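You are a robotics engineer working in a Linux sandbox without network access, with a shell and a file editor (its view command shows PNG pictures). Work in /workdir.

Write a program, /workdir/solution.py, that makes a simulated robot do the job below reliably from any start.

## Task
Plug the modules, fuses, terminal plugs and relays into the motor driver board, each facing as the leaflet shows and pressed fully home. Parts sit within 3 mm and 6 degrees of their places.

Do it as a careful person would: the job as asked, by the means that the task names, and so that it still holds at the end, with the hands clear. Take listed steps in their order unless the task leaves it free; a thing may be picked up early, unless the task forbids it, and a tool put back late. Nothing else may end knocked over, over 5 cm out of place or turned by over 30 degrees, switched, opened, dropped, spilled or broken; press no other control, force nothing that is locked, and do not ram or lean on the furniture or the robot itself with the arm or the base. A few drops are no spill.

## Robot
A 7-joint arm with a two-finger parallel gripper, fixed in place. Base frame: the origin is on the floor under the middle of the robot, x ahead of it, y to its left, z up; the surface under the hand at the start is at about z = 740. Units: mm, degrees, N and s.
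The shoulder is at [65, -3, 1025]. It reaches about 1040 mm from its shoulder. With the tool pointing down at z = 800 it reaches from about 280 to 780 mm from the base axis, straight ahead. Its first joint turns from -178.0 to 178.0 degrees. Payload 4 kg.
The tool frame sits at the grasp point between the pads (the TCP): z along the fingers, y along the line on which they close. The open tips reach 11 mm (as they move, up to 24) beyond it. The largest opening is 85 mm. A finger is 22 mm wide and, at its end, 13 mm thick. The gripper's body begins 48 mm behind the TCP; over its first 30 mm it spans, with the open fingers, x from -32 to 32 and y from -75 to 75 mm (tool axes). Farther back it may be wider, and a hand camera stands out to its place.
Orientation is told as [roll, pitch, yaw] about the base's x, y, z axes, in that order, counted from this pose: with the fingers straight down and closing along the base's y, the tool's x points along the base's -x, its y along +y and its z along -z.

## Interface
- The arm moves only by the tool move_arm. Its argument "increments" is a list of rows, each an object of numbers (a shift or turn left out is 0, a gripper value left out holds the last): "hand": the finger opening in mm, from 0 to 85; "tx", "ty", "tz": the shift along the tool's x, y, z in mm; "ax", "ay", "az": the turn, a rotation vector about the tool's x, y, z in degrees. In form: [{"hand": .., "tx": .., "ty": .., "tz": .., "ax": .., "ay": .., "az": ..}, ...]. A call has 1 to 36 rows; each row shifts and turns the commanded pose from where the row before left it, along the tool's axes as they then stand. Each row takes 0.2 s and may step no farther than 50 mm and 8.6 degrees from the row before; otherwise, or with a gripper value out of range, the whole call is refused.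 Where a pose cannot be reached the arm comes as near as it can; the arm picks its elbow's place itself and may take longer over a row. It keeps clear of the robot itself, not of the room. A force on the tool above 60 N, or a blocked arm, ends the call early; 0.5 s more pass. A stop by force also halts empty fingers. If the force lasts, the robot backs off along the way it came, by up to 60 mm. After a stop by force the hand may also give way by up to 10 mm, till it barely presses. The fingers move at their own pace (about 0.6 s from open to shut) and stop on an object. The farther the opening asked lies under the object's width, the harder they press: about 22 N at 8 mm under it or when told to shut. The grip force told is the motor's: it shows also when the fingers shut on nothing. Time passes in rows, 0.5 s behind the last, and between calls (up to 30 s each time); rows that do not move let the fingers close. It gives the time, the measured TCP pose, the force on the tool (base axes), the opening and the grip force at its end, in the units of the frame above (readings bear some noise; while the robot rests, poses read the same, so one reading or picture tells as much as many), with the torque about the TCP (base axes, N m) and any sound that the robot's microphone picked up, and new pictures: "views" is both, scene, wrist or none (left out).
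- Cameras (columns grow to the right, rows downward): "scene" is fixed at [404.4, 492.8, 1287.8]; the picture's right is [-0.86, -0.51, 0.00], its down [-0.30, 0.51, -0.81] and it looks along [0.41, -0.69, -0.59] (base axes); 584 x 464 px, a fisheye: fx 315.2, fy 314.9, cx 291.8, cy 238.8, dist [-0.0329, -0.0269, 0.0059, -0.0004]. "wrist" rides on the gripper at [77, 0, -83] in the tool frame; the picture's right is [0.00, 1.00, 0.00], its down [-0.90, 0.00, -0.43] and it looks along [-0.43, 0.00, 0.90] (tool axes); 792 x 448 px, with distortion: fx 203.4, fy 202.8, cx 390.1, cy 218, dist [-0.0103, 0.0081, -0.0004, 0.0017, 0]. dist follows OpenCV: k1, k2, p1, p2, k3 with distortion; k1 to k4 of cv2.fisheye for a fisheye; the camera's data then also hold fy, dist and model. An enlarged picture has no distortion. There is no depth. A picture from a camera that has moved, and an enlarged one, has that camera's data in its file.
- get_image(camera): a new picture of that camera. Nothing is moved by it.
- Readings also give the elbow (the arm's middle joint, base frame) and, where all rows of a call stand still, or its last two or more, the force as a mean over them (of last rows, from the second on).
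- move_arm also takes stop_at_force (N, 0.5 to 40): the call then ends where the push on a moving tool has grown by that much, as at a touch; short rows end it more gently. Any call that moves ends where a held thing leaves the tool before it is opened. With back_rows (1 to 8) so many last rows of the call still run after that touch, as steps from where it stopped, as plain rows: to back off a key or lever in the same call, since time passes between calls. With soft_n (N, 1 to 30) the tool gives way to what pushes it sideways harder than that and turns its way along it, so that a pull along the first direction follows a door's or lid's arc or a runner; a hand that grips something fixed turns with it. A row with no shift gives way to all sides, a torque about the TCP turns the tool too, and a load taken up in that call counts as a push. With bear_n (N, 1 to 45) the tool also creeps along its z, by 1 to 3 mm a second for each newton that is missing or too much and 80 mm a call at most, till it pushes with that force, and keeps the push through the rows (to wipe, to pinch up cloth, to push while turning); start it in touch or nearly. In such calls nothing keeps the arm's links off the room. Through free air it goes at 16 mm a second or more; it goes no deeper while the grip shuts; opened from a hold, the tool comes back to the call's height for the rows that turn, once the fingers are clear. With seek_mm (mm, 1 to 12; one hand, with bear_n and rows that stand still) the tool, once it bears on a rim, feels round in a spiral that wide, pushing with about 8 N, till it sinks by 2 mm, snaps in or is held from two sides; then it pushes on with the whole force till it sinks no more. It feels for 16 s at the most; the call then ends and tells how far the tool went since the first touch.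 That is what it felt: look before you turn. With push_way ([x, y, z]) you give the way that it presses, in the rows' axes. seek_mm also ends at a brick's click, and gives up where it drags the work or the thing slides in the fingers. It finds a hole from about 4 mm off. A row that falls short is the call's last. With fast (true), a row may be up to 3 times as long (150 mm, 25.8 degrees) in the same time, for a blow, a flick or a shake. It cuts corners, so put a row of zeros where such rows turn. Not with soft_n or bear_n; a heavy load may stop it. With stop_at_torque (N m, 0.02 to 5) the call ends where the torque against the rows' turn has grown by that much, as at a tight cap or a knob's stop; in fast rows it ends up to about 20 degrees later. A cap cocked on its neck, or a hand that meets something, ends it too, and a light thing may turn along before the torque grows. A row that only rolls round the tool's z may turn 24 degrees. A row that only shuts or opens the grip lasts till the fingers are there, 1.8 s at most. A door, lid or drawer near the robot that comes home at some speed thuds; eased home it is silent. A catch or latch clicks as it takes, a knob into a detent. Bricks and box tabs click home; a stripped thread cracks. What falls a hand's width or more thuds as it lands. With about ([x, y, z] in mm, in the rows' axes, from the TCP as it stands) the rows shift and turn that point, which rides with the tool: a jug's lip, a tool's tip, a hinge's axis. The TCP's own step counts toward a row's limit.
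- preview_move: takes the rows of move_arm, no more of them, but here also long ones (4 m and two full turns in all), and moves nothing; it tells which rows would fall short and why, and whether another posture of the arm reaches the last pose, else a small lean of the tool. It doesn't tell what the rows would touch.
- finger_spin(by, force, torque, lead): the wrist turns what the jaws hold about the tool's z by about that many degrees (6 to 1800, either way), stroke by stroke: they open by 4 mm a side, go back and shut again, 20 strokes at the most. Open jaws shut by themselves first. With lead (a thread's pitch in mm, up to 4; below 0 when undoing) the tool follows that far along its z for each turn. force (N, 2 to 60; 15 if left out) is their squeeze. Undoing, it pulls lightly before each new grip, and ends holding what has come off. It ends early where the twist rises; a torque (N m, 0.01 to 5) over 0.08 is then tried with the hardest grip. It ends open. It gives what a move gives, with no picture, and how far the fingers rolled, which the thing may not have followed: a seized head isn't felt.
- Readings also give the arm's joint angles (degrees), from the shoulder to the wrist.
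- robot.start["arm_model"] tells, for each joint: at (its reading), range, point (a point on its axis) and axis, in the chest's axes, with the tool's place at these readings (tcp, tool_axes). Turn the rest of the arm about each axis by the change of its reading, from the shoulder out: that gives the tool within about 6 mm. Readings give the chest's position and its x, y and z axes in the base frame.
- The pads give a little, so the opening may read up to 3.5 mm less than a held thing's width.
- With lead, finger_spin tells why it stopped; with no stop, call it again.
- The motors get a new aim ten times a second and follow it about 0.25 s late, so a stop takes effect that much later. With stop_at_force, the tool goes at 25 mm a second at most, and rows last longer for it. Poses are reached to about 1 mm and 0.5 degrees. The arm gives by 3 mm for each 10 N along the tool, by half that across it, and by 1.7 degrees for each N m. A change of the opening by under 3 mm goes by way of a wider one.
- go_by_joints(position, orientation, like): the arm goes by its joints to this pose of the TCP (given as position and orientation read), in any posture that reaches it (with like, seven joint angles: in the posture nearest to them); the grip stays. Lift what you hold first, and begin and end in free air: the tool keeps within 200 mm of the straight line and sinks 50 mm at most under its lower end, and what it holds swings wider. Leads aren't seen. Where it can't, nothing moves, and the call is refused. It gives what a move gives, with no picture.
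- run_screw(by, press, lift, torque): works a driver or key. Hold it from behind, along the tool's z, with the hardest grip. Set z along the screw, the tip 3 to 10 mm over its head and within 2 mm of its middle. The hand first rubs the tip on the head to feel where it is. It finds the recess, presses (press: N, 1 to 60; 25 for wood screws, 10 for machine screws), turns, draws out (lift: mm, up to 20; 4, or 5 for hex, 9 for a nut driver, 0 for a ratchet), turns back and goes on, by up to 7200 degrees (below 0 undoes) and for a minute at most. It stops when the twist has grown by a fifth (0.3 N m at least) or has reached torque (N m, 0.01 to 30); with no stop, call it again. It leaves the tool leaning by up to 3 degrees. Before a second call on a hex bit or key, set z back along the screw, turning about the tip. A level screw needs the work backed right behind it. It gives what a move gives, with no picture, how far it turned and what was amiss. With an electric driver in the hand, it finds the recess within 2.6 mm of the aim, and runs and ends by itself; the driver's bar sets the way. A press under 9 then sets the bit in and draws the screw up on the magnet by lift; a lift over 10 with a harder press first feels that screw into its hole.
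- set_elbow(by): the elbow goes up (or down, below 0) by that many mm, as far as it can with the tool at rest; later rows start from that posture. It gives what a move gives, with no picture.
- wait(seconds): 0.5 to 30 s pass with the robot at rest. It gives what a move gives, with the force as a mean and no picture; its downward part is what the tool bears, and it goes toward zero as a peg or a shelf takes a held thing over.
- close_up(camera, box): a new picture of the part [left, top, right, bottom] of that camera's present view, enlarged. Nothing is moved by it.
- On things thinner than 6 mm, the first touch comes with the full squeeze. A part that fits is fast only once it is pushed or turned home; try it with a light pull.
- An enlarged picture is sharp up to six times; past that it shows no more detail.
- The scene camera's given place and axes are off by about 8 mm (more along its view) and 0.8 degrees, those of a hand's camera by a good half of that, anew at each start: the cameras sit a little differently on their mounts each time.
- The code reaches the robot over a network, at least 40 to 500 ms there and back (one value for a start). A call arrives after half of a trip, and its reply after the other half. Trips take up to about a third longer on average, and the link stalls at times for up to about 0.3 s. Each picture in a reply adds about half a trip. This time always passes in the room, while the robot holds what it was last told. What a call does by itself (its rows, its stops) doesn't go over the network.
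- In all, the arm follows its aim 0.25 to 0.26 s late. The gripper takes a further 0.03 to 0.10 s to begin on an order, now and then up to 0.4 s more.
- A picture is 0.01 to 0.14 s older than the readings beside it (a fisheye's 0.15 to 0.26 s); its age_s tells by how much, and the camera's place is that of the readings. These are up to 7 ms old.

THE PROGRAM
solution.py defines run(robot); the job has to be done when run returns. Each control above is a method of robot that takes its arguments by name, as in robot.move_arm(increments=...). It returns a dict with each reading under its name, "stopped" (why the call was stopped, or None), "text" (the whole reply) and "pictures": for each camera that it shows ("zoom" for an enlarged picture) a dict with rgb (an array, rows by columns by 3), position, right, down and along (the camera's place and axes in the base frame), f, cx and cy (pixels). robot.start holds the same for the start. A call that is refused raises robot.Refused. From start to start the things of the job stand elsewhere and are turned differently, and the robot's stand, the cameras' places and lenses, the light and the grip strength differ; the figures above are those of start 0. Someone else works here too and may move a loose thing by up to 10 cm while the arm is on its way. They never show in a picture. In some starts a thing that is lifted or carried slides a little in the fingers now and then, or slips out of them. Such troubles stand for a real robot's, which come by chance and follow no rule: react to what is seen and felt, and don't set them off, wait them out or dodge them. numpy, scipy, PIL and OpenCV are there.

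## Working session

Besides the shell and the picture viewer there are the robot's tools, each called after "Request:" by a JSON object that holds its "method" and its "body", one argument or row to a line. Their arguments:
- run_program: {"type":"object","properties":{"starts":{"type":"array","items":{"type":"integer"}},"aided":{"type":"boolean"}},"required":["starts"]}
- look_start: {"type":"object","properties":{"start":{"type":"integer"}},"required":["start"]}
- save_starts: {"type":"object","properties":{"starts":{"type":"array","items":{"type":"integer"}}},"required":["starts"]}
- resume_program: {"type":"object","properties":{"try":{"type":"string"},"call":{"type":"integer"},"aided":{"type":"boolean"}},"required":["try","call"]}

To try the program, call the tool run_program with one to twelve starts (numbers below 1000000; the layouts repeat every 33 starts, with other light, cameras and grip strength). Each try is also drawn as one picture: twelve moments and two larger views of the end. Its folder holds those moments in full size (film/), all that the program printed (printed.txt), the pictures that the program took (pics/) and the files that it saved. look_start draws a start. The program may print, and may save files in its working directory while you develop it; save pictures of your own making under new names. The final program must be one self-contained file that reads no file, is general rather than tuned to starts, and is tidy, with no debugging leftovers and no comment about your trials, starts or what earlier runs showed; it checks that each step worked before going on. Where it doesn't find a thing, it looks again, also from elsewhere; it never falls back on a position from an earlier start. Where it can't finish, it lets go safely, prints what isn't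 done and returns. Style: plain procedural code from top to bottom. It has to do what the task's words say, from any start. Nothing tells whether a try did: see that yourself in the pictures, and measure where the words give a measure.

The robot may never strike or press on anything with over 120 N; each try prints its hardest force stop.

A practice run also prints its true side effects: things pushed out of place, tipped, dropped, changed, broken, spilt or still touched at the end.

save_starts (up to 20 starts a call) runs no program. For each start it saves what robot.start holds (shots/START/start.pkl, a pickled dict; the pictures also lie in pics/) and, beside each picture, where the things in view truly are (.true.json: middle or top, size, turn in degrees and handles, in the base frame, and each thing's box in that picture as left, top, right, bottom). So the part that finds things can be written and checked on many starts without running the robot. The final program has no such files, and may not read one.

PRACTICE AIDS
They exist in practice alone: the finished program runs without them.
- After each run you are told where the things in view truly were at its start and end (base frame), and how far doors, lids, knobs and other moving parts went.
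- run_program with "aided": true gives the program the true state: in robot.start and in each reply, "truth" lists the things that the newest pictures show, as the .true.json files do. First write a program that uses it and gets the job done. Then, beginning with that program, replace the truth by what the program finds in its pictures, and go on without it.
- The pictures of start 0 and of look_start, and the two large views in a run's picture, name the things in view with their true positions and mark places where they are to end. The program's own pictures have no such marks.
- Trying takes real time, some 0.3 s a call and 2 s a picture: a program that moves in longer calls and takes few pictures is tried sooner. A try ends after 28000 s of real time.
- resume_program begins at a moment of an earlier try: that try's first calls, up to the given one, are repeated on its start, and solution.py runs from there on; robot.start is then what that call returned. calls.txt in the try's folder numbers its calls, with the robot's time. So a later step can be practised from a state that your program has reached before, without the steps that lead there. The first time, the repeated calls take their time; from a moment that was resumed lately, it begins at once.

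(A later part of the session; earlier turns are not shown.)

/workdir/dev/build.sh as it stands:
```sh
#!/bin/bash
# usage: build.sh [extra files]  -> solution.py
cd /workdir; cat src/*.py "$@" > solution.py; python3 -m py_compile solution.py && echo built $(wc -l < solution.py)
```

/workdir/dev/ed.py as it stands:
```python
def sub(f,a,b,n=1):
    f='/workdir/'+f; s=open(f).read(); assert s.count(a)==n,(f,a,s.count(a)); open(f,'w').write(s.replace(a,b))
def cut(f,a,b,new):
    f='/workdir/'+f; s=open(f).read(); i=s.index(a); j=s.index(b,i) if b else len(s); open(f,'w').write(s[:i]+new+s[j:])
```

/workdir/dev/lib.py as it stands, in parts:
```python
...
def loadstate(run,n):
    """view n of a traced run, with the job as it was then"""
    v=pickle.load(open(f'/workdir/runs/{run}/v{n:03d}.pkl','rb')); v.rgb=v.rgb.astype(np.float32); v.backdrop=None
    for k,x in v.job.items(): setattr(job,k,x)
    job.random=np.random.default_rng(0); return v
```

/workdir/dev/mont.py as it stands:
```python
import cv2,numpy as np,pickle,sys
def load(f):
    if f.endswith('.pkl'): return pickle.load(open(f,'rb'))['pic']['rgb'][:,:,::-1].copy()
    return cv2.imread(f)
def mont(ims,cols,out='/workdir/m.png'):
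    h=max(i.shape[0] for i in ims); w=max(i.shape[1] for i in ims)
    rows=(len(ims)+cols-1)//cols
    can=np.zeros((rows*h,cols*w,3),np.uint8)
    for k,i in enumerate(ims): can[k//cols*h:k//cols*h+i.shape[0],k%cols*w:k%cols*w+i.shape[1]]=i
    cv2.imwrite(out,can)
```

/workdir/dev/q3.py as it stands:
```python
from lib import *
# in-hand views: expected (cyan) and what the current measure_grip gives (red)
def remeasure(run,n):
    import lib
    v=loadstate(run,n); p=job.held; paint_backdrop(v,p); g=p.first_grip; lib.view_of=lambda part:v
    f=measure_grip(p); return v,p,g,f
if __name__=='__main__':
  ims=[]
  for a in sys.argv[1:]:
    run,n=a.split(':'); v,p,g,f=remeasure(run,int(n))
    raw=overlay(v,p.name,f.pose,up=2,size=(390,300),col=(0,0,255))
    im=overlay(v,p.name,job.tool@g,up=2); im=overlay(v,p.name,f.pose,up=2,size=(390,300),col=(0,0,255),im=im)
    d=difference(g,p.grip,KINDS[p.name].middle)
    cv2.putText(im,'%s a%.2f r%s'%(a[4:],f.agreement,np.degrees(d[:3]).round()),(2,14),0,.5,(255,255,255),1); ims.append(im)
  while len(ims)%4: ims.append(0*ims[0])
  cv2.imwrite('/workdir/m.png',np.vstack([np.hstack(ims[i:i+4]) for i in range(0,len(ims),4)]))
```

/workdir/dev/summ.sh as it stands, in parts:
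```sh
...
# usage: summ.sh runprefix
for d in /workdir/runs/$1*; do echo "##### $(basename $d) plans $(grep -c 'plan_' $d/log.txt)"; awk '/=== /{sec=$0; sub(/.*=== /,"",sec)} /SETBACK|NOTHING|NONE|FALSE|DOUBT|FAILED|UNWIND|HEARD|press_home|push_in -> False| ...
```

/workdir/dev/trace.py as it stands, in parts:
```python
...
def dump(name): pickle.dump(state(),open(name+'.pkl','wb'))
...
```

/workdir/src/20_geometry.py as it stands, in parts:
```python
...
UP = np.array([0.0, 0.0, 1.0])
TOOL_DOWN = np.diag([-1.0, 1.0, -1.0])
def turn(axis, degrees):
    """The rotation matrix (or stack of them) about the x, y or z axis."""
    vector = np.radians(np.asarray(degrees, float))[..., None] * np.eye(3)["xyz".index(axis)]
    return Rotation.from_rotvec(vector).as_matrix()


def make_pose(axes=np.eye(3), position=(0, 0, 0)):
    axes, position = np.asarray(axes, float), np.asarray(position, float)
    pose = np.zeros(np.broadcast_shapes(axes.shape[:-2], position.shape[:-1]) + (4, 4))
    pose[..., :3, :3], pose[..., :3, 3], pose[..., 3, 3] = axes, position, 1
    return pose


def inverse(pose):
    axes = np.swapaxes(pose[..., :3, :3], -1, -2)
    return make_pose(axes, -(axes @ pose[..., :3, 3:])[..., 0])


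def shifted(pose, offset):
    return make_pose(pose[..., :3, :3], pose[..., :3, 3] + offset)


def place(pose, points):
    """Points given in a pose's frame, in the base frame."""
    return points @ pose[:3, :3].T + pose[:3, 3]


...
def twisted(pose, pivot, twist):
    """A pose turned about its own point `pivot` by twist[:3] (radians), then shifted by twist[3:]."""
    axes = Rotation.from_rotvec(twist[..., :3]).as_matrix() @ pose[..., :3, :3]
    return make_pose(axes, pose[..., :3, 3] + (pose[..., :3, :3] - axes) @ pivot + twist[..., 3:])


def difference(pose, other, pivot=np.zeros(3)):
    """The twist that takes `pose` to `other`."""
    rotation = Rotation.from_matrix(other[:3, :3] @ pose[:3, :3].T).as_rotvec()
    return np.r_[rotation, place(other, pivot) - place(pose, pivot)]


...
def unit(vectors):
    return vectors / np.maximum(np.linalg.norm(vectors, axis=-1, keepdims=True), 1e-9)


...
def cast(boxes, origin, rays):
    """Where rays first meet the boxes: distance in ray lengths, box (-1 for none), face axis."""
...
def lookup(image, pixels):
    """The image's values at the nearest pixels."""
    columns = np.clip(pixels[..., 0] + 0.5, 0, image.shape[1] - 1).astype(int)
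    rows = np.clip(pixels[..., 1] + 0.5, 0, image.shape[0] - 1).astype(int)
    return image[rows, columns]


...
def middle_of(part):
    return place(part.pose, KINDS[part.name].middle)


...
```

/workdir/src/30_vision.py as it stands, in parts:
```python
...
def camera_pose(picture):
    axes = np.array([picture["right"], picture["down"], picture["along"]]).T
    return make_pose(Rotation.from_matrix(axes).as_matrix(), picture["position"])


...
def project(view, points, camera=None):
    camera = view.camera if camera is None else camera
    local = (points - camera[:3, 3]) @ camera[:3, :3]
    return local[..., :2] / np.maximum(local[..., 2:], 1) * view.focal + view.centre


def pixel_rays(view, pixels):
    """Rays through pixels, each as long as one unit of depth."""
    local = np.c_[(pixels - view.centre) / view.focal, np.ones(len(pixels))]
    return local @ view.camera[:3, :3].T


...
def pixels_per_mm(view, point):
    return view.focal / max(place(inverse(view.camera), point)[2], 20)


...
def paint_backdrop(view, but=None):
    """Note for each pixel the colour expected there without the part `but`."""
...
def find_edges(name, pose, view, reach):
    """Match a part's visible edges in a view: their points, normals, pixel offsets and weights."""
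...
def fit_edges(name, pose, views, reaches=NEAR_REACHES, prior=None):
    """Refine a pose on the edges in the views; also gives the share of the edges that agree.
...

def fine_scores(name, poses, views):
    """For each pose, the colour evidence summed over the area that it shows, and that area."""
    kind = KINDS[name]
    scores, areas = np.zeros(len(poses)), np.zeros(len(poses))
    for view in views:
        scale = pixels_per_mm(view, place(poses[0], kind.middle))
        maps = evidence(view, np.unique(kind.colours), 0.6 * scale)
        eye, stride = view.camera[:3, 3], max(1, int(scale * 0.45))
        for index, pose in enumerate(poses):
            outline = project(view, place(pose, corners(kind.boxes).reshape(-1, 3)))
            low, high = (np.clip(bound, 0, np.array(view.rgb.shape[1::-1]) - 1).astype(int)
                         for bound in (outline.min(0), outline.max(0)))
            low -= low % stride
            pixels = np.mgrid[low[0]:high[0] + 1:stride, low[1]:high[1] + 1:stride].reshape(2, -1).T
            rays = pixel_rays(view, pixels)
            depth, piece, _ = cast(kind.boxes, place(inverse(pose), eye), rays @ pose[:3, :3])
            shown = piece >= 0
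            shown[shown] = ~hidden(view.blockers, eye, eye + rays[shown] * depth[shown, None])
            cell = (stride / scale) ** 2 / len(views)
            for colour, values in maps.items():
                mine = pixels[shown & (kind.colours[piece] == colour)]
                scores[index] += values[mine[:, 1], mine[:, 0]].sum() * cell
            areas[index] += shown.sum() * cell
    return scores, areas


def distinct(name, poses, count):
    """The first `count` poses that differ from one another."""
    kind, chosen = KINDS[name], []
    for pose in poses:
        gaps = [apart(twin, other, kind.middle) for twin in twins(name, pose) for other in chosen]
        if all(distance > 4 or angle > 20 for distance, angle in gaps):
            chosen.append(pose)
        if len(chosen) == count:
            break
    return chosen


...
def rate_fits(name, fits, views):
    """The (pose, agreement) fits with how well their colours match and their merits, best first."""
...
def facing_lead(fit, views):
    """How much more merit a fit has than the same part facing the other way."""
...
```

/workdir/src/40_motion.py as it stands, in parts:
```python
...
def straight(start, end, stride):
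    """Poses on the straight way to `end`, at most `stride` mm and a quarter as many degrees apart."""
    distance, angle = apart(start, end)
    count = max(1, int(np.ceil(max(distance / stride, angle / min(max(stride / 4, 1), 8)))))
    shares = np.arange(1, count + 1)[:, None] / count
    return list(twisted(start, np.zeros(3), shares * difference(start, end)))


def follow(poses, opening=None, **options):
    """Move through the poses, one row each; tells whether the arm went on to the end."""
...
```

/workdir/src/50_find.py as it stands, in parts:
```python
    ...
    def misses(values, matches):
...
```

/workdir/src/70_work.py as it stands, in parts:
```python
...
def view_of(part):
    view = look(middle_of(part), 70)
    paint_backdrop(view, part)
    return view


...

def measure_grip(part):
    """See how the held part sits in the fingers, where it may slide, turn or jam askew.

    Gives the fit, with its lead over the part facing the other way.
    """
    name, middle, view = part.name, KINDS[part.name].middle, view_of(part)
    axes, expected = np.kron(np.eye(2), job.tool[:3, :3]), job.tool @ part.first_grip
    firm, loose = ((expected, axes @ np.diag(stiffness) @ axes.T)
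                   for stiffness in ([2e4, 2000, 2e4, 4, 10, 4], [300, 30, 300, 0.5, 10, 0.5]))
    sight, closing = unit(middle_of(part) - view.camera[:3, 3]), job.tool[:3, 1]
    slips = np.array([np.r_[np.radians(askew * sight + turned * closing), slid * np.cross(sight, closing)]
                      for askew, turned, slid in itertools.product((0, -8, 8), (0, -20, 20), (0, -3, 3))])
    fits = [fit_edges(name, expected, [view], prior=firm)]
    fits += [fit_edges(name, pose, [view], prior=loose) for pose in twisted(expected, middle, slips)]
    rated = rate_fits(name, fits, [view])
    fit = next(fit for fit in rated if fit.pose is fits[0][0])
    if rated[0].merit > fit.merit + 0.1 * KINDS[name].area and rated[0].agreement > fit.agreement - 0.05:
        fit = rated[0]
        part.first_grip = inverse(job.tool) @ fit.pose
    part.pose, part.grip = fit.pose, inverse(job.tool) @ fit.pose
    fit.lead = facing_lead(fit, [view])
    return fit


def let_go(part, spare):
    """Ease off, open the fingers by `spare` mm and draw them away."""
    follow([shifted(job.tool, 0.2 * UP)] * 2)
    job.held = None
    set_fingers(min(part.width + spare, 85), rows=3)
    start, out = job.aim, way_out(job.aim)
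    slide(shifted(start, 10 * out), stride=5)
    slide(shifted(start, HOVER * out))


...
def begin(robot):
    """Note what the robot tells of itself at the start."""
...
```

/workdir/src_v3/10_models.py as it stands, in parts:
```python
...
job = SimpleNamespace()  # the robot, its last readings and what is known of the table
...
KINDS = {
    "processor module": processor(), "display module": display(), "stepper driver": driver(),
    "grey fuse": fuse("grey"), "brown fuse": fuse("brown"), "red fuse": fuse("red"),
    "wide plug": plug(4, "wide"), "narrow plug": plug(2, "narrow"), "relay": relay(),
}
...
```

```bash
cd /workdir; for d in runs/01[69]_*; do echo "## $d"; awk '/=== FUSE/{p=1} /=== (MOTOR|12|RELAY|DISP|DRIV|PROC)/{p=0} p' $d/log.txt | grep "plan_grip\|measure_grip\|push_in\|SETBACK" | grep -v NONE | sed 's/  */ /g;s/measure_grip -> [a-z]* fuse//;s/lead 70//;s/push_in -> /  PUSH /;s/plan_grip -> //;s/agree /a/;s/match /m/;s/^ *[0-9.]* //' | cut -c1-120; done | head -150
```

```text
## runs/016_start0
#9 grey fuse [467.8 240.1 742. ] tilt 87 yaw 35 cost 10.1 w19 o28 lean 49/37
 v82 a0.88 m2.7  r[ 2. 12. -1.] t[-0.4 -0.3 1.8] open 19.4 SLID
 v83 a0.65 m0.3  r[ 2. -18. 1.] t[ 1.2 -0.1 -0.5] open 19.4 SLID
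  PUSH True snap True off [ 1.2 0. -0.2] | 7.0:3 6.3:6 5.1:8 4.0:10 2.2:10 -0.2:9
#10 brown fuse [455.3 4.7 742. ] tilt 87 yaw -87 cost 15.4 ASIDE w19 o28 lean 3/90
 v86 a0.80 m2.2  r[ 0. -1. 0.] t[-0.6 0.5 -0.7] open 18.8 
 v87 a0.70 m2.0  r[ 0. -1. 0.] t[-0.9 0.1 -0.8] open 18.8 
travel SETBACK there is no free way for the arm
travel SETBACK there is no free way for the arm
#11 brown fuse [415.1 141.7 741.6] tilt 87 yaw -179 cost 10.7 w19 o28 lean 64/23
travel SETBACK there is no free way for the arm
travel SETBACK there is no free way for the arm
#12 brown fuse [415. 141.7 742. ] tilt 87 yaw -179 cost 10.0 w19 o28 lean 49/37
 v93 a0.95 m1.9  r[-2. 3. 1.] t[-0.4 -0.1 0.1] open 19.1 SLID
 v94 a0.87 m2.3  r[-0. 1. 0.] t[-0.7 0.1 -0.5] open 19.1 
  PUSH True snap True off [-1.4 1.4 1.9] | 7.1:2 6.0:5 4.9:7 1.9:6
#13 red fuse [673. 366.9 746. ] tilt 87 yaw 179 cost 18.8 ASIDE w19 o28 lean 34/52
 v97 a0.79 m1.9  r[-0. 3. -0.] t[-0.7 -0. -0.3] open 18.8 
travel SETBACK there is no free way for the arm
travel SETBACK there is no free way for the arm
 v98 a0.79 m2.3  r[ 0. 3. -0.] t[-0.9 -0. -0.5] open 18.8 
travel SETBACK there is no free way for the arm
#14 red fuse [431.4 361.3 741.6] tilt 84 yaw 20 cost 9.9 w19 o28 lean 62/22
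travel SETBACK there is no free way for the arm
travel SETBACK there is no free way for the arm
travel SETBACK there is no free way for the arm
travel SETBACK there is no free way for the arm
travel SETBACK there is no free way for the arm
#15 red fuse [431.4 361.4 742. ] tilt 87 yaw -160 cost 11.2 w19 o28 lean 49/37
 v104 a0.71 m2.0  r[ 0. 1. -0.] t[-0.7 0.1 -0.6] open 19.2 
 v105 a0.95 m2.4  r[4. 9. 1.] t[-0.2 0.2 -0.3] open 19.2 SLID
  PUSH True snap False off [-3.3 -8.6 -5.5] | 9.1:1 7.9:2 7.3:6 6.8:8 5.8:11 4.0:13 -5.2:3 -5.3:9 -5.4:11 -5.5:14 -5.7:2
 v106 a0.92 m2.4  r[ -2. -25. -2.] t[-2.8 0.5 -2.3] open 18.9 SLID
 v107 a0.93 m2.4  r[-0. 0. -0.] t[-0.1 -0.2 -0.1] open 18.9 
travel SETBACK there is no free way for the arm
travel SETBACK there is no free way for the arm
travel SETBACK there is no free way for the arm
travel SETBACK there is no free way for the arm
travel SETBACK there is no free way for the arm
travel SETBACK there is no free way for the arm
travel SETBACK there is no free way for the arm
travel SETBACK there is no free way for the arm
travel SETBACK there is no free way for the arm
travel SETBACK there is no free way for the arm
travel SETBACK there is no free way for the arm
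travel SETBACK there is no free way for the arm
travel SETBACK there is no free way for the arm
travel SETBACK there is no free way for the arm
put_aside SETBACK there is no place to set it down
travel SETBACK there is no free way for the arm
travel SETBACK there is no free way for the arm
travel SETBACK there is no free way for the arm
travel SETBACK there is no free way for the arm
travel SETBACK there is no free way for the arm
travel SETBACK there is no free way for the arm
travel SETBACK there is no free way for the arm
travel SETBACK there is no free way for the arm
travel SETBACK there is no free way for the arm
travel SETBACK there is no free way for the arm
travel SETBACK there is no free way for the arm
travel SETBACK there is no free way for the arm
travel SETBACK there is no free way for the arm
travel SETBACK there is no free way for the arm
travel SETBACK there is no free way for the arm
travel SETBACK there is no free way for the arm
travel SETBACK there is no free way for the arm
travel SETBACK there is no free way for the arm
travel SETBACK there is no free way for the arm
travel SETBACK there is no free way for the arm
travel SETBACK there is no free way for the arm
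travel SETBACK there is no free way for the arm
travel SETBACK there is no free way for the arm
travel SETBACK there is no free way for the arm
travel SETBACK there is no free way for the arm
travel SETBACK there is no free way for the arm
travel SETBACK there is no free way for the arm
travel SETBACK there is no free way for the arm
travel SETBACK there is no free way for the arm
travel SETBACK there is no free way for the arm
travel SETBACK there is no free way for the arm
travel SETBACK there is no free way for the arm
travel SETBACK there is no free way for the arm
travel SETBACK there is no free way for the arm
travel SETBACK there is no free way for the arm
travel SETBACK there is no free way for the arm
travel SETBACK there is no free way for the arm
travel SETBACK there is no free way for the arm
travel SETBACK there is no free way for the arm
travel SETBACK there is no free way for the arm
travel SETBACK there is no free way for the arm
travel SETBACK there is no free way for the arm
travel SETBACK there is no free way for the arm
travel SETBACK there is no free way for the arm
travel SETBACK there is no free way for the arm
travel SETBACK there is no free way for the arm
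pick SETBACK the fingers didn't close on it as planned
travel SETBACK there is no free way for the arm
pick SETBACK the fingers didn't close on it as planned
travel SETBACK there is no free way for the arm
 v126 a0.19 m0.2  r[-0. -0. 0.] t[0.1 0. 0. ] open 5.5 
travel SETBACK there is no free way for the arm
travel SETBACK it slipped out of the fingers
travel SETBACK there is no free way for the arm
#22 red fuse [517.2 -90.5 742. ] tilt 87 yaw 8 cost 10.5 w19 o28 lean 57/30
travel SETBACK there is no free way for the arm
travel SETBACK there is no free way for the arm
travel SETBACK there is no free way for the arm
travel SETBACK there is no free way for the arm
#23 red fuse [517.1 -90.6 742.1] tilt 87 yaw 8 cost 13.5 w19 o28 lean 57/30
travel SETBACK there is no free way for the arm
travel SETBACK there is no free way for the arm
travel SETBACK there is no free way for the arm
travel SETBACK there is no free way for the arm
travel SETBACK there is no free way for the arm
travel SETBACK there is no free way for the arm
travel SETBACK there is no free way for the arm
travel SETBACK there is no free way for the arm
travel SETBACK there is no free way for the arm
travel SETBACK there is no free way for the arm
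travel SETBACK there is no free way for the arm
travel SETBACK there is no free way for the arm
travel SETBACK there is no free way for the arm
travel SETBACK there is no free way for the arm
travel SETBACK there is no free way for the arm
travel SETBACK there is no free way for the arm
travel SETBACK there is no free way for the arm
travel SETBACK there is no free way for the arm
travel SETBACK there is no free way for the arm
travel SETBACK there is no free way for the arm
travel SETBACK there is no free way for the arm
travel SETBACK there is no free way for the arm
travel SETBACK there is no free way for the arm
travel SETBACK there is no free way for the arm
travel SETBACK there is no free way for the arm
travel SETBACK there is no free way for the arm
travel SETBACK there is no free way for the arm
travel SETBACK there is no free way for the arm
#24 red fuse [517.1 -90.6 742.1] tilt 87 yaw -172 cost 8.3 w19 o28 lean 57/30
 v157 a0.84 m1.9  r[-3. 4. 2.] t[1.8 0.1 0. ] open 19.3 SLID
 v158 a0.86 m0.7  r[-0. -0. 0.] t[0.7 1. 0.7] open 19.3 
  PUSH True snap True off [ 0.6 -0.4 0.5] | 7.1:3 5.8:5 3.5:7 3.2:9 0.5:8
## runs/016_start2
#6 grey fuse [743.6 300.7 741. ] tilt 87 yaw 120 cost 15.4 ASIDE w19 o28 lean 12/75
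 v67 a0.83 m2.3  r[-0. -7. -0.] t[-0.9 -0.3 -0.8] open 18.8 SLID
 v68 a0.69 m2.5  r[-0. -0. 0.] t[0.5 0.2 0.4] open 18.8 
#7 grey fuse [436.3 485.6 742. ] tilt 87 yaw 99 cost 8.9 w19 o28 lean 49/38
 v72 a0.84 m2.5  r[-0. -7. 2.] t[ 0.2 -0.1 0.4] open 19.1 SLID
 v73 a0.85 m1.8  r[ 0. 10. 0.] t[ 1.8 -0.1 0.4] open 19.1 SLID
  PUSH True snap True off [-0.1 0.1 0.1] | 5.8:3 4.8:4 3.7:6 2.8:9 0.1:9
```

```bash
cd /workdir; for d in runs/019_*; do echo "## $d"; awk '/=== FUSE/{p=1} /=== (MOTOR|12|RELAY|DISP|DRIV|PROC)/{p=0} p' $d/log.txt | grep "plan_grip\|measure_grip\|push_in" | grep -v NONE | sed 's/  */ /g;s/measure_grip -> [a-z]* fuse//;s/lead 70//;s/push_in -> /  PUSH /;s/plan_grip -> //;s/agree /a/;s/match /m/;s/^ *[0-9.]* //;s/\[[0-9. -]*\] tilt/tilt/' | cut -c1-110; done | head -90; cd dev; export OMP_NUM_THREADS=1; python3 q3.py 019_start9:{72,73,74,82,83,84,85} 019_start16:{104,105,106} 016_start0:{82,83} 016_start2:{72,73} 016_start0:{105,106}
```

```text
## runs/019_start10
#20 grey fuse tilt 87 yaw 166 cost 9.8 w19 o28 lean 42/45
 v172 a0.95 m2.1  r[ 3. -0. -0.] t[-0.7 0.2 -0.4] open 19.0 SLID
 v173 a0.90 m1.3  r[-0. 0. 0.] t[-0.9 -0.1 -0.6] open 19.0 
  PUSH True snap True off [0.2 0.1 1.7] | 6.2:4 5.4:6 4.3:8 1.7:9
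#21 brown fuse tilt 87 yaw -100 cost 14.0 ASIDE w19 o28 lean 4/82
 v176 a0.94 m2.0  r[ 0. 0. -0.] t[-0. 0.2 0. ] open 18.9 
 v177 a0.86 m1.9  r[ 0. 1. -0.] t[ 0.1 -0.4 0.3] open 18.9 
#22 brown fuse tilt 87 yaw 160 cost 8.9 w19 o28 lean 64/22
 v181 a0.94 m1.0  r[ 0. -3. -2.] t[ 0.6 -0.1 0.2] open 19.4 SLID
 v182 a0.77 m-0.0  r[ 0. -0. -0.] t[0.7 0.3 0.6] open 19.4 
  PUSH True snap True off [ 0.1 0. -0.4] | 6.1:2 4.8:6 3.8:8 2.9:9 -0.4:8
#23 red fuse tilt 87 yaw 168 cost 13.6 ASIDE w19 o28 lean 4/82
 v185 a0.87 m0.6  r[ 0. -1. -0.] t[-0.2 0.6 -0.3] open 18.8 
 v186 a0.79 m1.7  r[ 0. -1. -0.] t[-0.5 0.6 -0.5] open 18.8 
#24 red fuse tilt 87 yaw -140 cost 7.8 w19 o28 lean 64/22
 v190 a0.92 m2.3  r[-0. -0. 0.] t[0.3 0.5 0.3] open 18.9 
 v191 a0.82 m0.3  r[-0. 0. 0.] t[1. 0.2 1. ] open 18.9 
  PUSH True snap True off [0.6 0.4 0.1] | 6.6:3 6.0:6 5.1:10 3.3:10 0.1:10
## runs/019_start16
#26 brown fuse tilt 87 yaw -87 cost 10.0 w19 o28 lean 42/45
 v104 a0.95 m2.2  r[-0. 11. -3.] t[ 0.3 -0.1 1.5] open 19.2 SLID
 v105 a0.87 m2.4  r[0. 1. 0.] t[-0.8 0.2 -0.4] open 19.2 
  PUSH False snap False off [-3.5 0.4 -5.3] | 5.6:2 5.4:6 4.5:12 4.0:14 -5.3:2
 v106 a0.71 m2.3  r[ 0. -17. 2.] t[-2.9 0.2 -1.8] open 18.8 SLID
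  PUSH True snap True off [ 0.5 0.2 -1. ] | 5.4:2 4.1:4 2.2:8 1.7:10 -1.0:8
#27 red fuse tilt 95 yaw 97 cost 16.4 ASIDE w19 o28 lean 18/112
 v109 a0.80 m2.2  r[4. 2. 0.] t[-1.2 -0.1 -0.8] open 19.2 SLID
 v110 a0.68 m2.2  r[-0. 1. -0.] t[0.4 0.6 0.2] open 19.2 
#28 red fuse tilt 87 yaw 21 cost 8.8 w19 o28 lean 64/22
 v114 a0.96 m2.3  r[-3. 2. 2.] t[1.1 1. 1. ] open 18.9 SLID
 v115 a0.94 m0.4  r[ 0. -0. -0.] t[ 0.5 -0.7 0.7] open 18.9 
  PUSH True snap True off [-0.6 0.3 -0.8] | 5.6:2 4.8:4 3.5:6 2.7:9 -0.8:8
## runs/019_start5
#6 grey fuse tilt 87 yaw -59 cost 15.5 ASIDE w19 o28 lean 12/75
 v65 a0.77 m2.1  r[ 0. -0. -0.] t[-0.2 -0.7 -0.2] open 18.7 
 v66 a0.85 m2.2  r[ 0. 1. -0.] t[-0.4 0.1 -0.3] open 18.7 
#7 grey fuse tilt 85 yaw -80 cost 9.4 w19 o28 lean 40/45
 v70 a0.88 m2.3  r[ 0. -0. -0.] t[-0.5 0.1 -0.3] open 18.8 
 v71 a0.88 m1.0  r[ 0. -1. -0.] t[-0. 0.3 -0. ] open 18.8 
  PUSH True snap True off [ 1.1 -0.4 -0. ] | 6.0:2 5.7:5 4.2:6 2.8:8 -0.0:7
#8 brown fuse tilt 95 yaw 156 cost 16.8 ASIDE w19 o23 lean 16/83
 v74 a0.74 m2.6  r[-0. -0. 0.] t[-0.3 0.7 -0.1] open 18.5 
 v75 a0.97 m2.4  r[-0. 0. 0.] t[-0.5 0.4 -0.1] open 18.5 
#9 brown fuse tilt 87 yaw 160 cost 8.1 w19 o28 lean 64/23
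 v79 a0.98 m1.5  r[ 3. 2. -2.] t[ 0.1 -0.7 1.2] open 18.9 SLID
 v80 a0.86 m-0.4  r[ 0. -0. 0.] t[0.4 0.5 0.6] open 18.9 
  PUSH True snap True off [ 0.1 0.1 -0.2] | 5.7:2 4.8:5 3.8:7 2.6:10 -0.2:7
#10 red fuse tilt 87 yaw 137 cost 11.6 w19 o28 lean 49/37
 v83 a0.93 m2.2  r[-1. 1. 2.] t[0.2 0.7 0.3] open 19.4 SLID
 v84 a0.85 m0.2  r[ 0. 0. -0.] t[-0.1 -0.4 -0.1] open 19.4 
  PUSH True snap True off [ 0.3 -0. 0.7] | 6.2:3 5.4:7 3.9:10 0.7:8
## runs/019_start9
#7 grey fuse tilt 87 yaw 90 cost 11.0 w19 o28 lean 49/37
 v72 a0.72 m0.0  r[-0. 1. 0.] t[-0.4 0.2 -0.3] open 19.0 
 v73 a0.97 m1.6  r[-2. -7. -1.] t[-2.5 -0.2 -1.7] open 18.8 SLID
  PUSH False snap False off [ 2.1 -0.5 1.3] | 7.2:4 3.3:1 1.3:2
 v74 a0.96 m2.2  r[-1. 6. -1.] t[ 0.7 -0.1 0.2] open 18.8 SLID
  PUSH True snap True off [-0.1 -0.2 2.5] | 7.4:2 6.1:6 4.9:8 2.5:7
#8 brown fuse tilt 87 yaw -155 cost 13.2 ASIDE w19 o28 lean 4/82
 v77 a0.85 m2.2  r[-0. 0. 0.] t[-0.4 -0.4 -0.3] open 18.9 
 v78 a0.87 m1.8  r[-0. 5. 0.] t[-0.8 0.3 -1.4] open 18.9 SLID
#9 brown fuse tilt 87 yaw 60 cost 8.4 w19 o28 lean 64/22
 v82 a0.90 m1.6  r[ 1. 3. -2.] t[-0.3 0. 0.4] open 19.1 SLID
 v83 a0.90 m-0.1  r[-0. -7. -0.] t[ 1.1 -0.4 1.1] open 18.4 SLID
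  PUSH False snap False off [ 0.4 -0. 4.9] | 5.6:2 5.2:6 5.2:8 5.1:13 4.9:18
 v84 a0.88 m0.2  r[ -3. -26. -2.] t[-0.1 -0. 0.4] open 18.4 SLID
  PUSH False snap False off [1.5 0.3 0.4] | 4.4:-0 3.4:1 0.4:1
 v85 a0.90 m1.7  r[ 1. 21. -0.] t[ 0.1 0.1 -1.4] open 18.4 SLID
  PUSH True snap True off [0.3 0. 0.3] | 7.0:3 5.7:6 5.5:8 4.0:9 3.0:12 0.3:13
#10 red fuse tilt 87 yaw 119 cost 13.3 ASIDE w19 o28 lean 4/83
 v88 a0.73 m2.2  r[ 0. -0. -0.] t[-0.6 0.5 -0.5] open 18.8 
 v89 a0.94 m0.7  r[ 0. -0. -0.] t[-0.9 -0.5 -0.8] open 18.8 
#11 red fuse tilt 87 yaw -19 cost 7.4 w19 o28 lean 64/23
 v93 a0.83 m2.3  r[-0. 0. 0.] t[ 0.2 -0.5 0.3] open 18.9 
 v94 a0.87 m0.4  r[-0. 0. 0.] t[ 0.7 -0.4 0.9] open 18.9 
  PUSH True snap True off [ 0.1 -0.1 -0. ] | 6.3:2 5.5:5 4.0:7 3.2:11 -0.0:9
```

View /workdir/m.png

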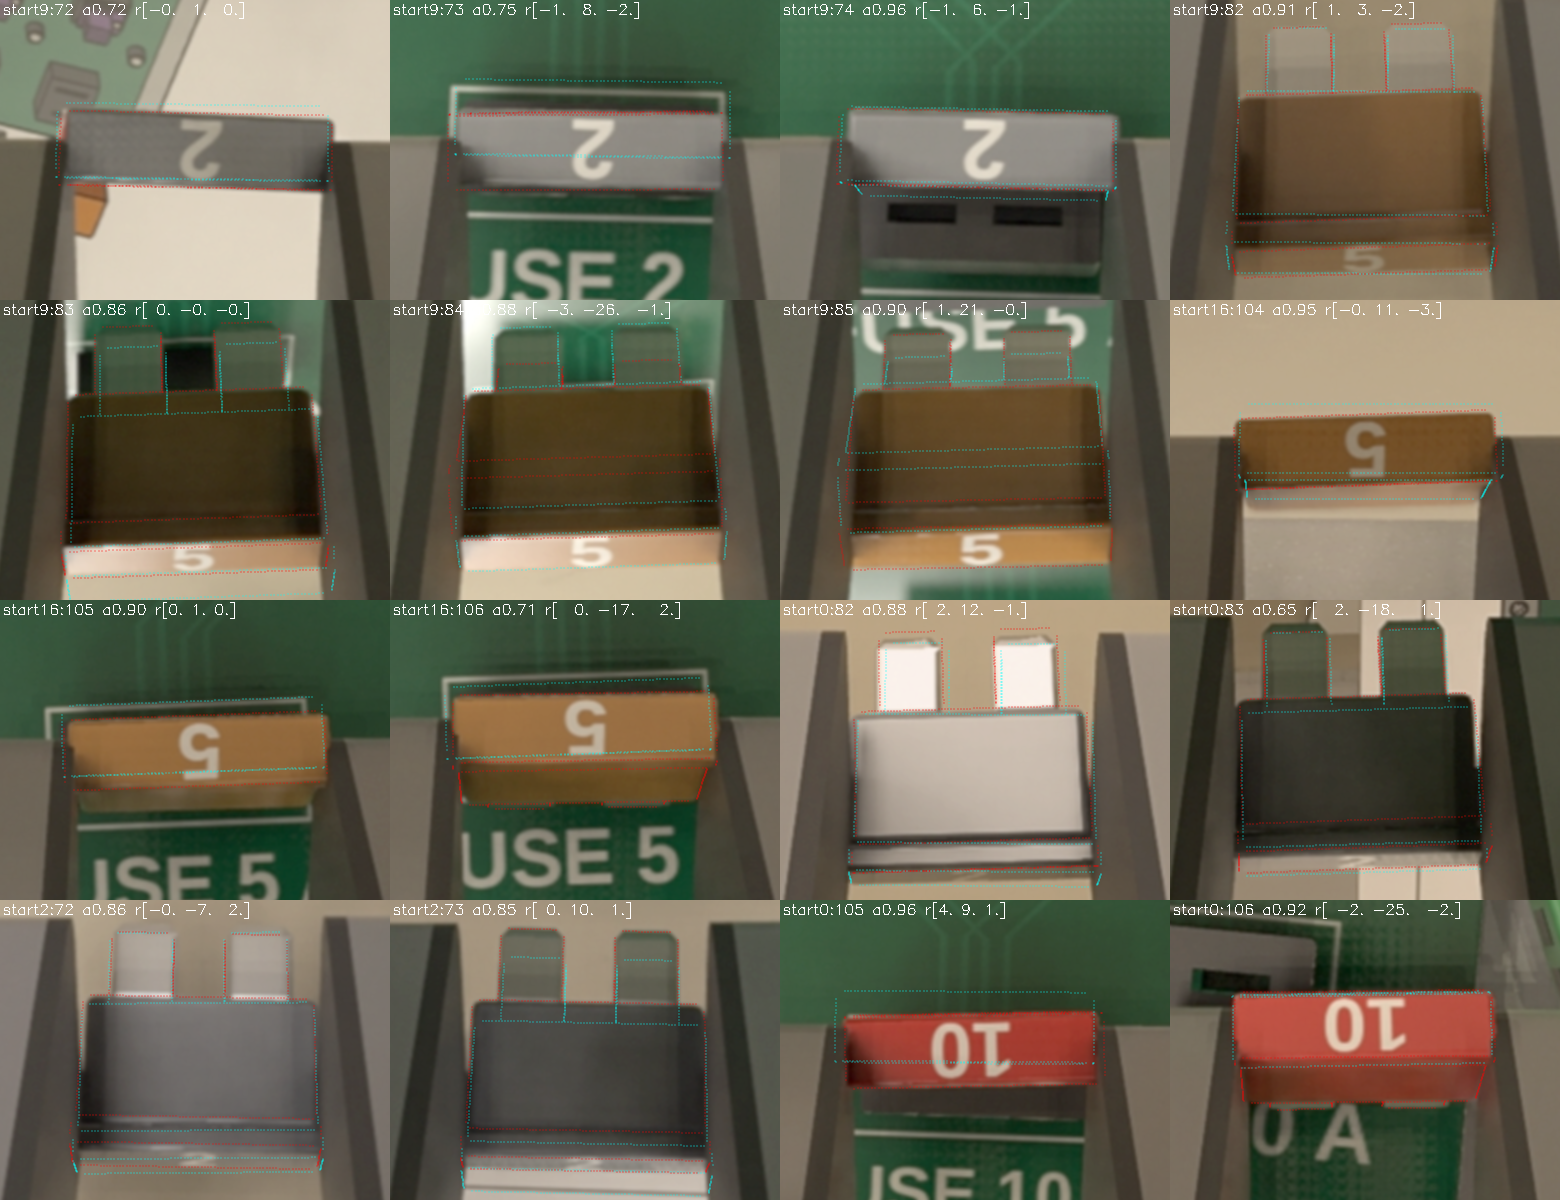

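```bash
cd /workdir/dev; python3 - <<'E'
from ed import *
f='src/30_vision.py'
sub(f,'''def fine_scores(name, poses, views):
    """For each pose, the colour evidence summed over the area that it shows, and that area."""''','''def fine_scores(name, poses, views, doubt=3.0):
    """For each pose, the colour evidence summed over the area that it shows, and that area.

    A wrong colour counts against a pose up to `doubt`, but not on faces seen at a glance: they mirror.
    """''')
sub(f,'''            rays = pixel_rays(view, pixels)
            depth, piece, _ = cast(kind.boxes, place(inverse(pose), eye), rays @ pose[:3, :3])
''','''            rays = pixel_rays(view, pixels)
            own_rays = rays @ pose[:3, :3]
            depth, piece, face = cast(kind.boxes, place(inverse(pose), eye), own_rays)
            cosines = abs(unit(own_rays)[np.arange(len(rays)), face])
            floors = -doubt * np.clip((cosines - 0.3) / 0.2, 0, 1)
''')
sub(f,'''                mine = pixels[shown & (kind.colours[piece] == colour)]
                scores[index] += values[mine[:, 1], mine[:, 0]].sum() * cell
''','''                mine = shown & (kind.colours[piece] == colour)
                scores[index] += np.maximum(lookup(values, pixels[mine]), floors[mine]).sum() * cell
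''')
sub(f,'''def distinct(name''','''def edge_support(name, pose, view):
    """The length of the picture's edges that a pose explains, less a share of those that it misses."""
    points, normals, offsets, weights = find_edges(name, pose, view, 3)
    agree = (abs(offsets) < 1.2) & (weights > 0.1)
    pixels = (project(view, points) + offsets[:, None] * normals)[agree]
    cell = 1.4 * pixels_per_mm(view, pose[:3, 3])
    crowding = np.maximum(1 - np.linalg.norm(pixels[:, None] - pixels, axis=2) / cell, 0).sum(1)
    return 1.4 * ((0.5 + weights[agree] / 2) / crowding).sum() - 0.3 * (~agree).sum()


def distinct(name''')
f='src/70_work.py'
cut(f,'def measure_grip(part):','def let_go(',
'''def measure_grip(part):
    """See how the held part sits in the fingers, where it may slide, turn or jam askew.

    Gives the fit, with its lead over the part facing the other way.
    """
    name, middle, view = part.name, KINDS[part.name].middle, view_of(part)
    expected, closing = job.tool @ part.first_grip, job.tool[:3, 1]
    sight = unit(np.cross(closing, np.cross(middle_of(part) - view.camera[:3, 3], closing)))
    axes = np.kron(np.eye(2), np.c_[sight, closing, np.cross(sight, closing)])
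    firm, loose = ((expected, axes @ np.diag(stiffness) @ axes.T)
                   for stiffness in ([2e4, 2000, 2e4, 30, 10, 4], [300, 100, 300, 10, 10, 0.5]))
    slips = np.array([[np.radians(askew), np.radians(turned), 0, 0, 0, slid] for askew, turned, slid
                      in itertools.product((0, -8, 8), (0, -18, 18), (0, -3, 3))])
    fits = [fit_edges(name, expected, [view], prior=firm)]
    fits += [fit_edges(name, pose, [view], prior=loose)
             for pose in twisted(expected, middle, slips @ axes.T)]
    poses = [pose for pose, _ in fits]
    moves = np.array([difference(expected, pose, middle) @ axes for pose in poses])
    merits = (np.array([edge_support(name, pose, view) for pose in poses])
              + fine_scores(name, poses, [view], doubt=0.5)[0] / 12
              - moves ** 2 @ [100, 100, 100, 1, 1, 0.2] - 4 * (np.arange(len(poses)) > 0))
    fit, = rate_fits(name, [fits[merits.argmax()]], [view])
    part.pose, part.grip = fit.pose, inverse(job.tool) @ fit.pose
    if merits.argmax() > 0:
        part.first_grip = part.grip
    fit.lead = facing_lead(fit, [view])
    return fit


''')
E
cat > q4.py <<'E'
from lib import *
import lib,re
# replay all in-hand measurements of runs, hold by hold
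out=[]
only=sys.argv[2] if len(sys.argv)>2 else ''
for d in sorted(glob.glob('/workdir/runs/'+sys.argv[1]+'*')):
    run=d.split('/')[-1]; first=None
    for l in open(d+'/log.txt'):
        if 'plan_' in l: first=None
        if 'push_in ->' in l and first is not None: out.append(dict(run=run,push=l.split('->')[1].strip()[:45]))
        m=re.search(r'measure_grip -> (.*) v(\d+) (.*)',l)
        if not m or not re.search(only,m[1]): continue
        v=loadstate(run,int(m[2])); p=job.held
        if p is None: continue
        paint_backdrop(v,p); lib.view_of=lambda part:v
        if first is None: g0=first=p.first_grip; new=True
        else: new=False
        p.first_grip=first; f=measure_grip(p); dd=difference(g0,p.grip,KINDS[p.name].middle)
        out.append(dict(run=run,n=int(m[2]),name=p.name,new=new,d=dd,slid=p.first_grip is not first,agree=f.agreement,lead=f.lead,old=m[3],grip=p.grip,g0=g0)); first=p.first_grip
pickle.dump(out,open('/tmp/q4_%s.pkl'%sys.argv[1][:3],'wb'))
E
cat > q5.py <<'E'
import pickle,numpy as np,sys,re
np.set_printoptions(precision=1,suppress=True)
out=[o for r in sys.argv[1].split(',') for o in pickle.load(open('/tmp/q4_%s.pkl'%r,'rb'))]
holds=[]
for o in out:
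    if o.get('new'): holds.append([])
    holds[-1].append(o)
for h in holds:
    ms=[o for o in h if 'n' in o]
    if not re.search(sys.argv[2],h[0]['name']): continue
    if max(abs(np.degrees(o['d'][:3])).max() for o in ms)>4.5 or max(abs(o['d'][3:]).max() for o in ms)>1.6 or any('False' in o.get('push','') for o in h):
        print(h[0]['run'][2:].replace('_start','/'),h[0]['name'].split()[-1][:4],' | '.join('v%d r%s t%s a%.2f'%(o['n'],np.degrees(o['d'][:3]).round().astype(int),o['d'][3:],o['agree']) if 'n' in o else 'PUSH '+o['push'].split('|')[0].replace('snap','').replace('off','') for o in h).replace('  ',' '))
print(len(holds))
E
export OMP_NUM_THREADS=1; time (python3 q4.py 016 & python3 q4.py 019; wait); python3 q5.py 016,019 .
```

```text
6/0 modu v45 r[ 0 -1 0] t[-0.6 0.5 -0.5] a0.81 | v46 r[ 0 -1 0] t[-0.8 -0.4 -0.7] a0.82 | PUSH True False [ 0.1 -0.6 0. ] | v47 r[2 1 0] t[-1.8 -0.3 -1.3] a0.76
6/0 fuse v82 r[ 0 -3 -2] t[ 0.3 -0.4 0.1] a0.86 | v83 r[ 2 -7 -1] t[ 1.2 -0.5 0.8] a0.61 | PUSH True True [ 1.2 0. -0.2] 
6/0 fuse v104 r[3 2 0] t[-0.6 0.2 -0.4] a0.84 | v105 r[3 2 0] t[-1.2 0.3 -0.8] a0.96 | PUSH True False [-3.3 -8.6 -5.5] | v106 r[ 2 -17  0] t[-3.3 0.7 -2.2] a0.88 | v107 r[ 2 -17 -1] t[-3.4 0.5 -2.2] a0.95
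6/0 fuse v157 r[-2 4 2] t[1.2 0.1 0.8] a0.82 | v158 r[-2 3 2] t[2. 1.1 1.4] a0.90 | PUSH True True [ 0.6 -0.4 0.5] 
6/2 modu v49 r[0 0 0] t[ 0. -0.4 0.1] a0.77 | v50 r[0 0 0] t[ 0.2 -0.9 0.2] a0.70 | PUSH True False [-0.1 0.1 -0.9] | v51 r[0 0 0] t[ 0.3 -0.9 0.2] a0.71
6/2 fuse v67 r[ 1 -6 0] t[-1. -0.3 -0.8] a0.81 | v68 r[ 2 -7 2] t[-0.4 -0.2 -0.4] a0.82
6/2 fuse v72 r[ 0 -7 2] t[ 0.3 -0.1 0.3] a0.84 | v73 r[ 0 -7 2] t[ 1.6 -0.2 1.3] a0.84 | PUSH True True [-0.1 0.1 0.1] 
9/10 fuse v176 r[0 0 0] t[-0.  0.2 -0. ] a0.92 | v177 r[0 7 0] t[ 0. -0.4 0. ] a0.91
9/10 rela v214 r[ 0 4 -1] t[-0.5 -0.5 -0.3] a0.66 | v215 r[-1 9 -1] t[ 1.6 -0.1 1.2] a0.68 | PUSH True True [ 0.1 -0.7 -1.2] 
9/16 driv v76 r[ 1 -1 3] t[1. 0.3 0.6] a0.63 | v77 r[ 0 -2 3] t[ 1.6 -0.7 1. ] a0.61 | PUSH True True [ 0.  0.2 -3.3] 
9/16 driv v85 r[-5 2 2] t[-0.1 -0.2 -0. ] a0.67 | v86 r[-4 1 -3] t[-0.6 -0.5 -0.4] a0.67 | PUSH True True [ 0.3 -0.4 -0.8] 
9/16 fuse v104 r[-1 0 -2] t[-0.6 -0.1 -0.4] a0.95 | v105 r[ 0 -5 -2] t[-2.1 0. -1.3] a0.90 | PUSH False False [-3.5 0.4 -5.3] | v106 r[ 0 -6 -2] t[-2.1 0.1 -1.2] a0.71 | PUSH True True [ 0.5 0.2 -1. ] 
9/16 fuse v114 r[-3 1 2] t[1.2 1. 0.9] a0.93 | v115 r[-3 1 2] t[1.9 0.4 1.5] a0.92 | PUSH True True [-0.6 0.3 -0.8] 
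9/5 driv v53 r[-2 -5 0] t[-0.4 -0.8 -0.3] a0.75 | v54 r[-2 -5 0] t[ 0.3 -1.  0.2] a0.90 | PUSH True True [ 0.  0.1 -0.4] 
9/9 driv v60 r[0 0 0] t[ 0.8 -0.8 0.7] a0.99 | v61 r[-1 -1 -1] t[ 1.8 -0.2 1.5] a0.90 | PUSH True True [ 0.4 -0.5 1.5] 
9/9 fuse v72 r[ 1 -3 2] t[-0.7 0.1 -0.5] a0.52 | v73 r[ -1 -10  0] t[-1.7 -0. -1.2] a0.95 | PUSH False False [ 2.1 -0.5 1.3] | v74 r[-3 -3 -1] t[-2.1 -0.2 -1.5] a0.91 | PUSH True True [-0.1 -0.2 2.5] 
9/9 fuse v82 r[ 2 3 -2] t[-0.  0.1 0. ] a0.89 | v83 r[ 1 2 -1] t[ 1.2 -0.4 1.2] a0.86 | PUSH False False [ 0.4 -0.  4.9] | v84 r[ 0 -3 -2] t[ 1. -0.3 1.1] a0.78 | PUSH False False [1.5 0.3 0.4] | v85 r[ 0 -8 -2] t[ 0.6 -0.3 0.7] a0.94 | PUSH True True [0.3 0. 0.3] 
9/9 plug v101 r[-2 3 0] t[-0.2 -0.2 -0.1] a0.76 | v102 r[0 6 1] t[-0.9 0.4 -0.6] a0.96
9/9 plug v106 r[ 0 -13 -1] t[ 0.1 -0.3 0.2] a0.93 | v107 r[ -2 -14 -1] t[ 0. -0.4 0.1] a0.90 | PUSH True True [-0.6 0.3 -0.2] 
9/9 rela v118 r[ 1 -4 -1] t[1.9 0.2 1.8] a0.57 | v119 r[ 0 -5 -1] t[2.1 0.3 1.9] a0.64 | PUSH True True [ 0.2 -0.3 1.3] 
9/9 rela v126 r[0 0 1] t[0.1 0.6 0.2] a0.65 | v127 r[-1 1 -1] t[0.3 0.1 0.3] a0.60 | PUSH False False [ 0.2 -0.5 5. ] | v128 r[-1 1 -1] t[ 0.4 -0.5 0.1] a0.57 | PUSH True True [-0. -0.7 0. ] 
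131
real	8m50.251s
user	11m58.621s
sys	0m16.485s
```

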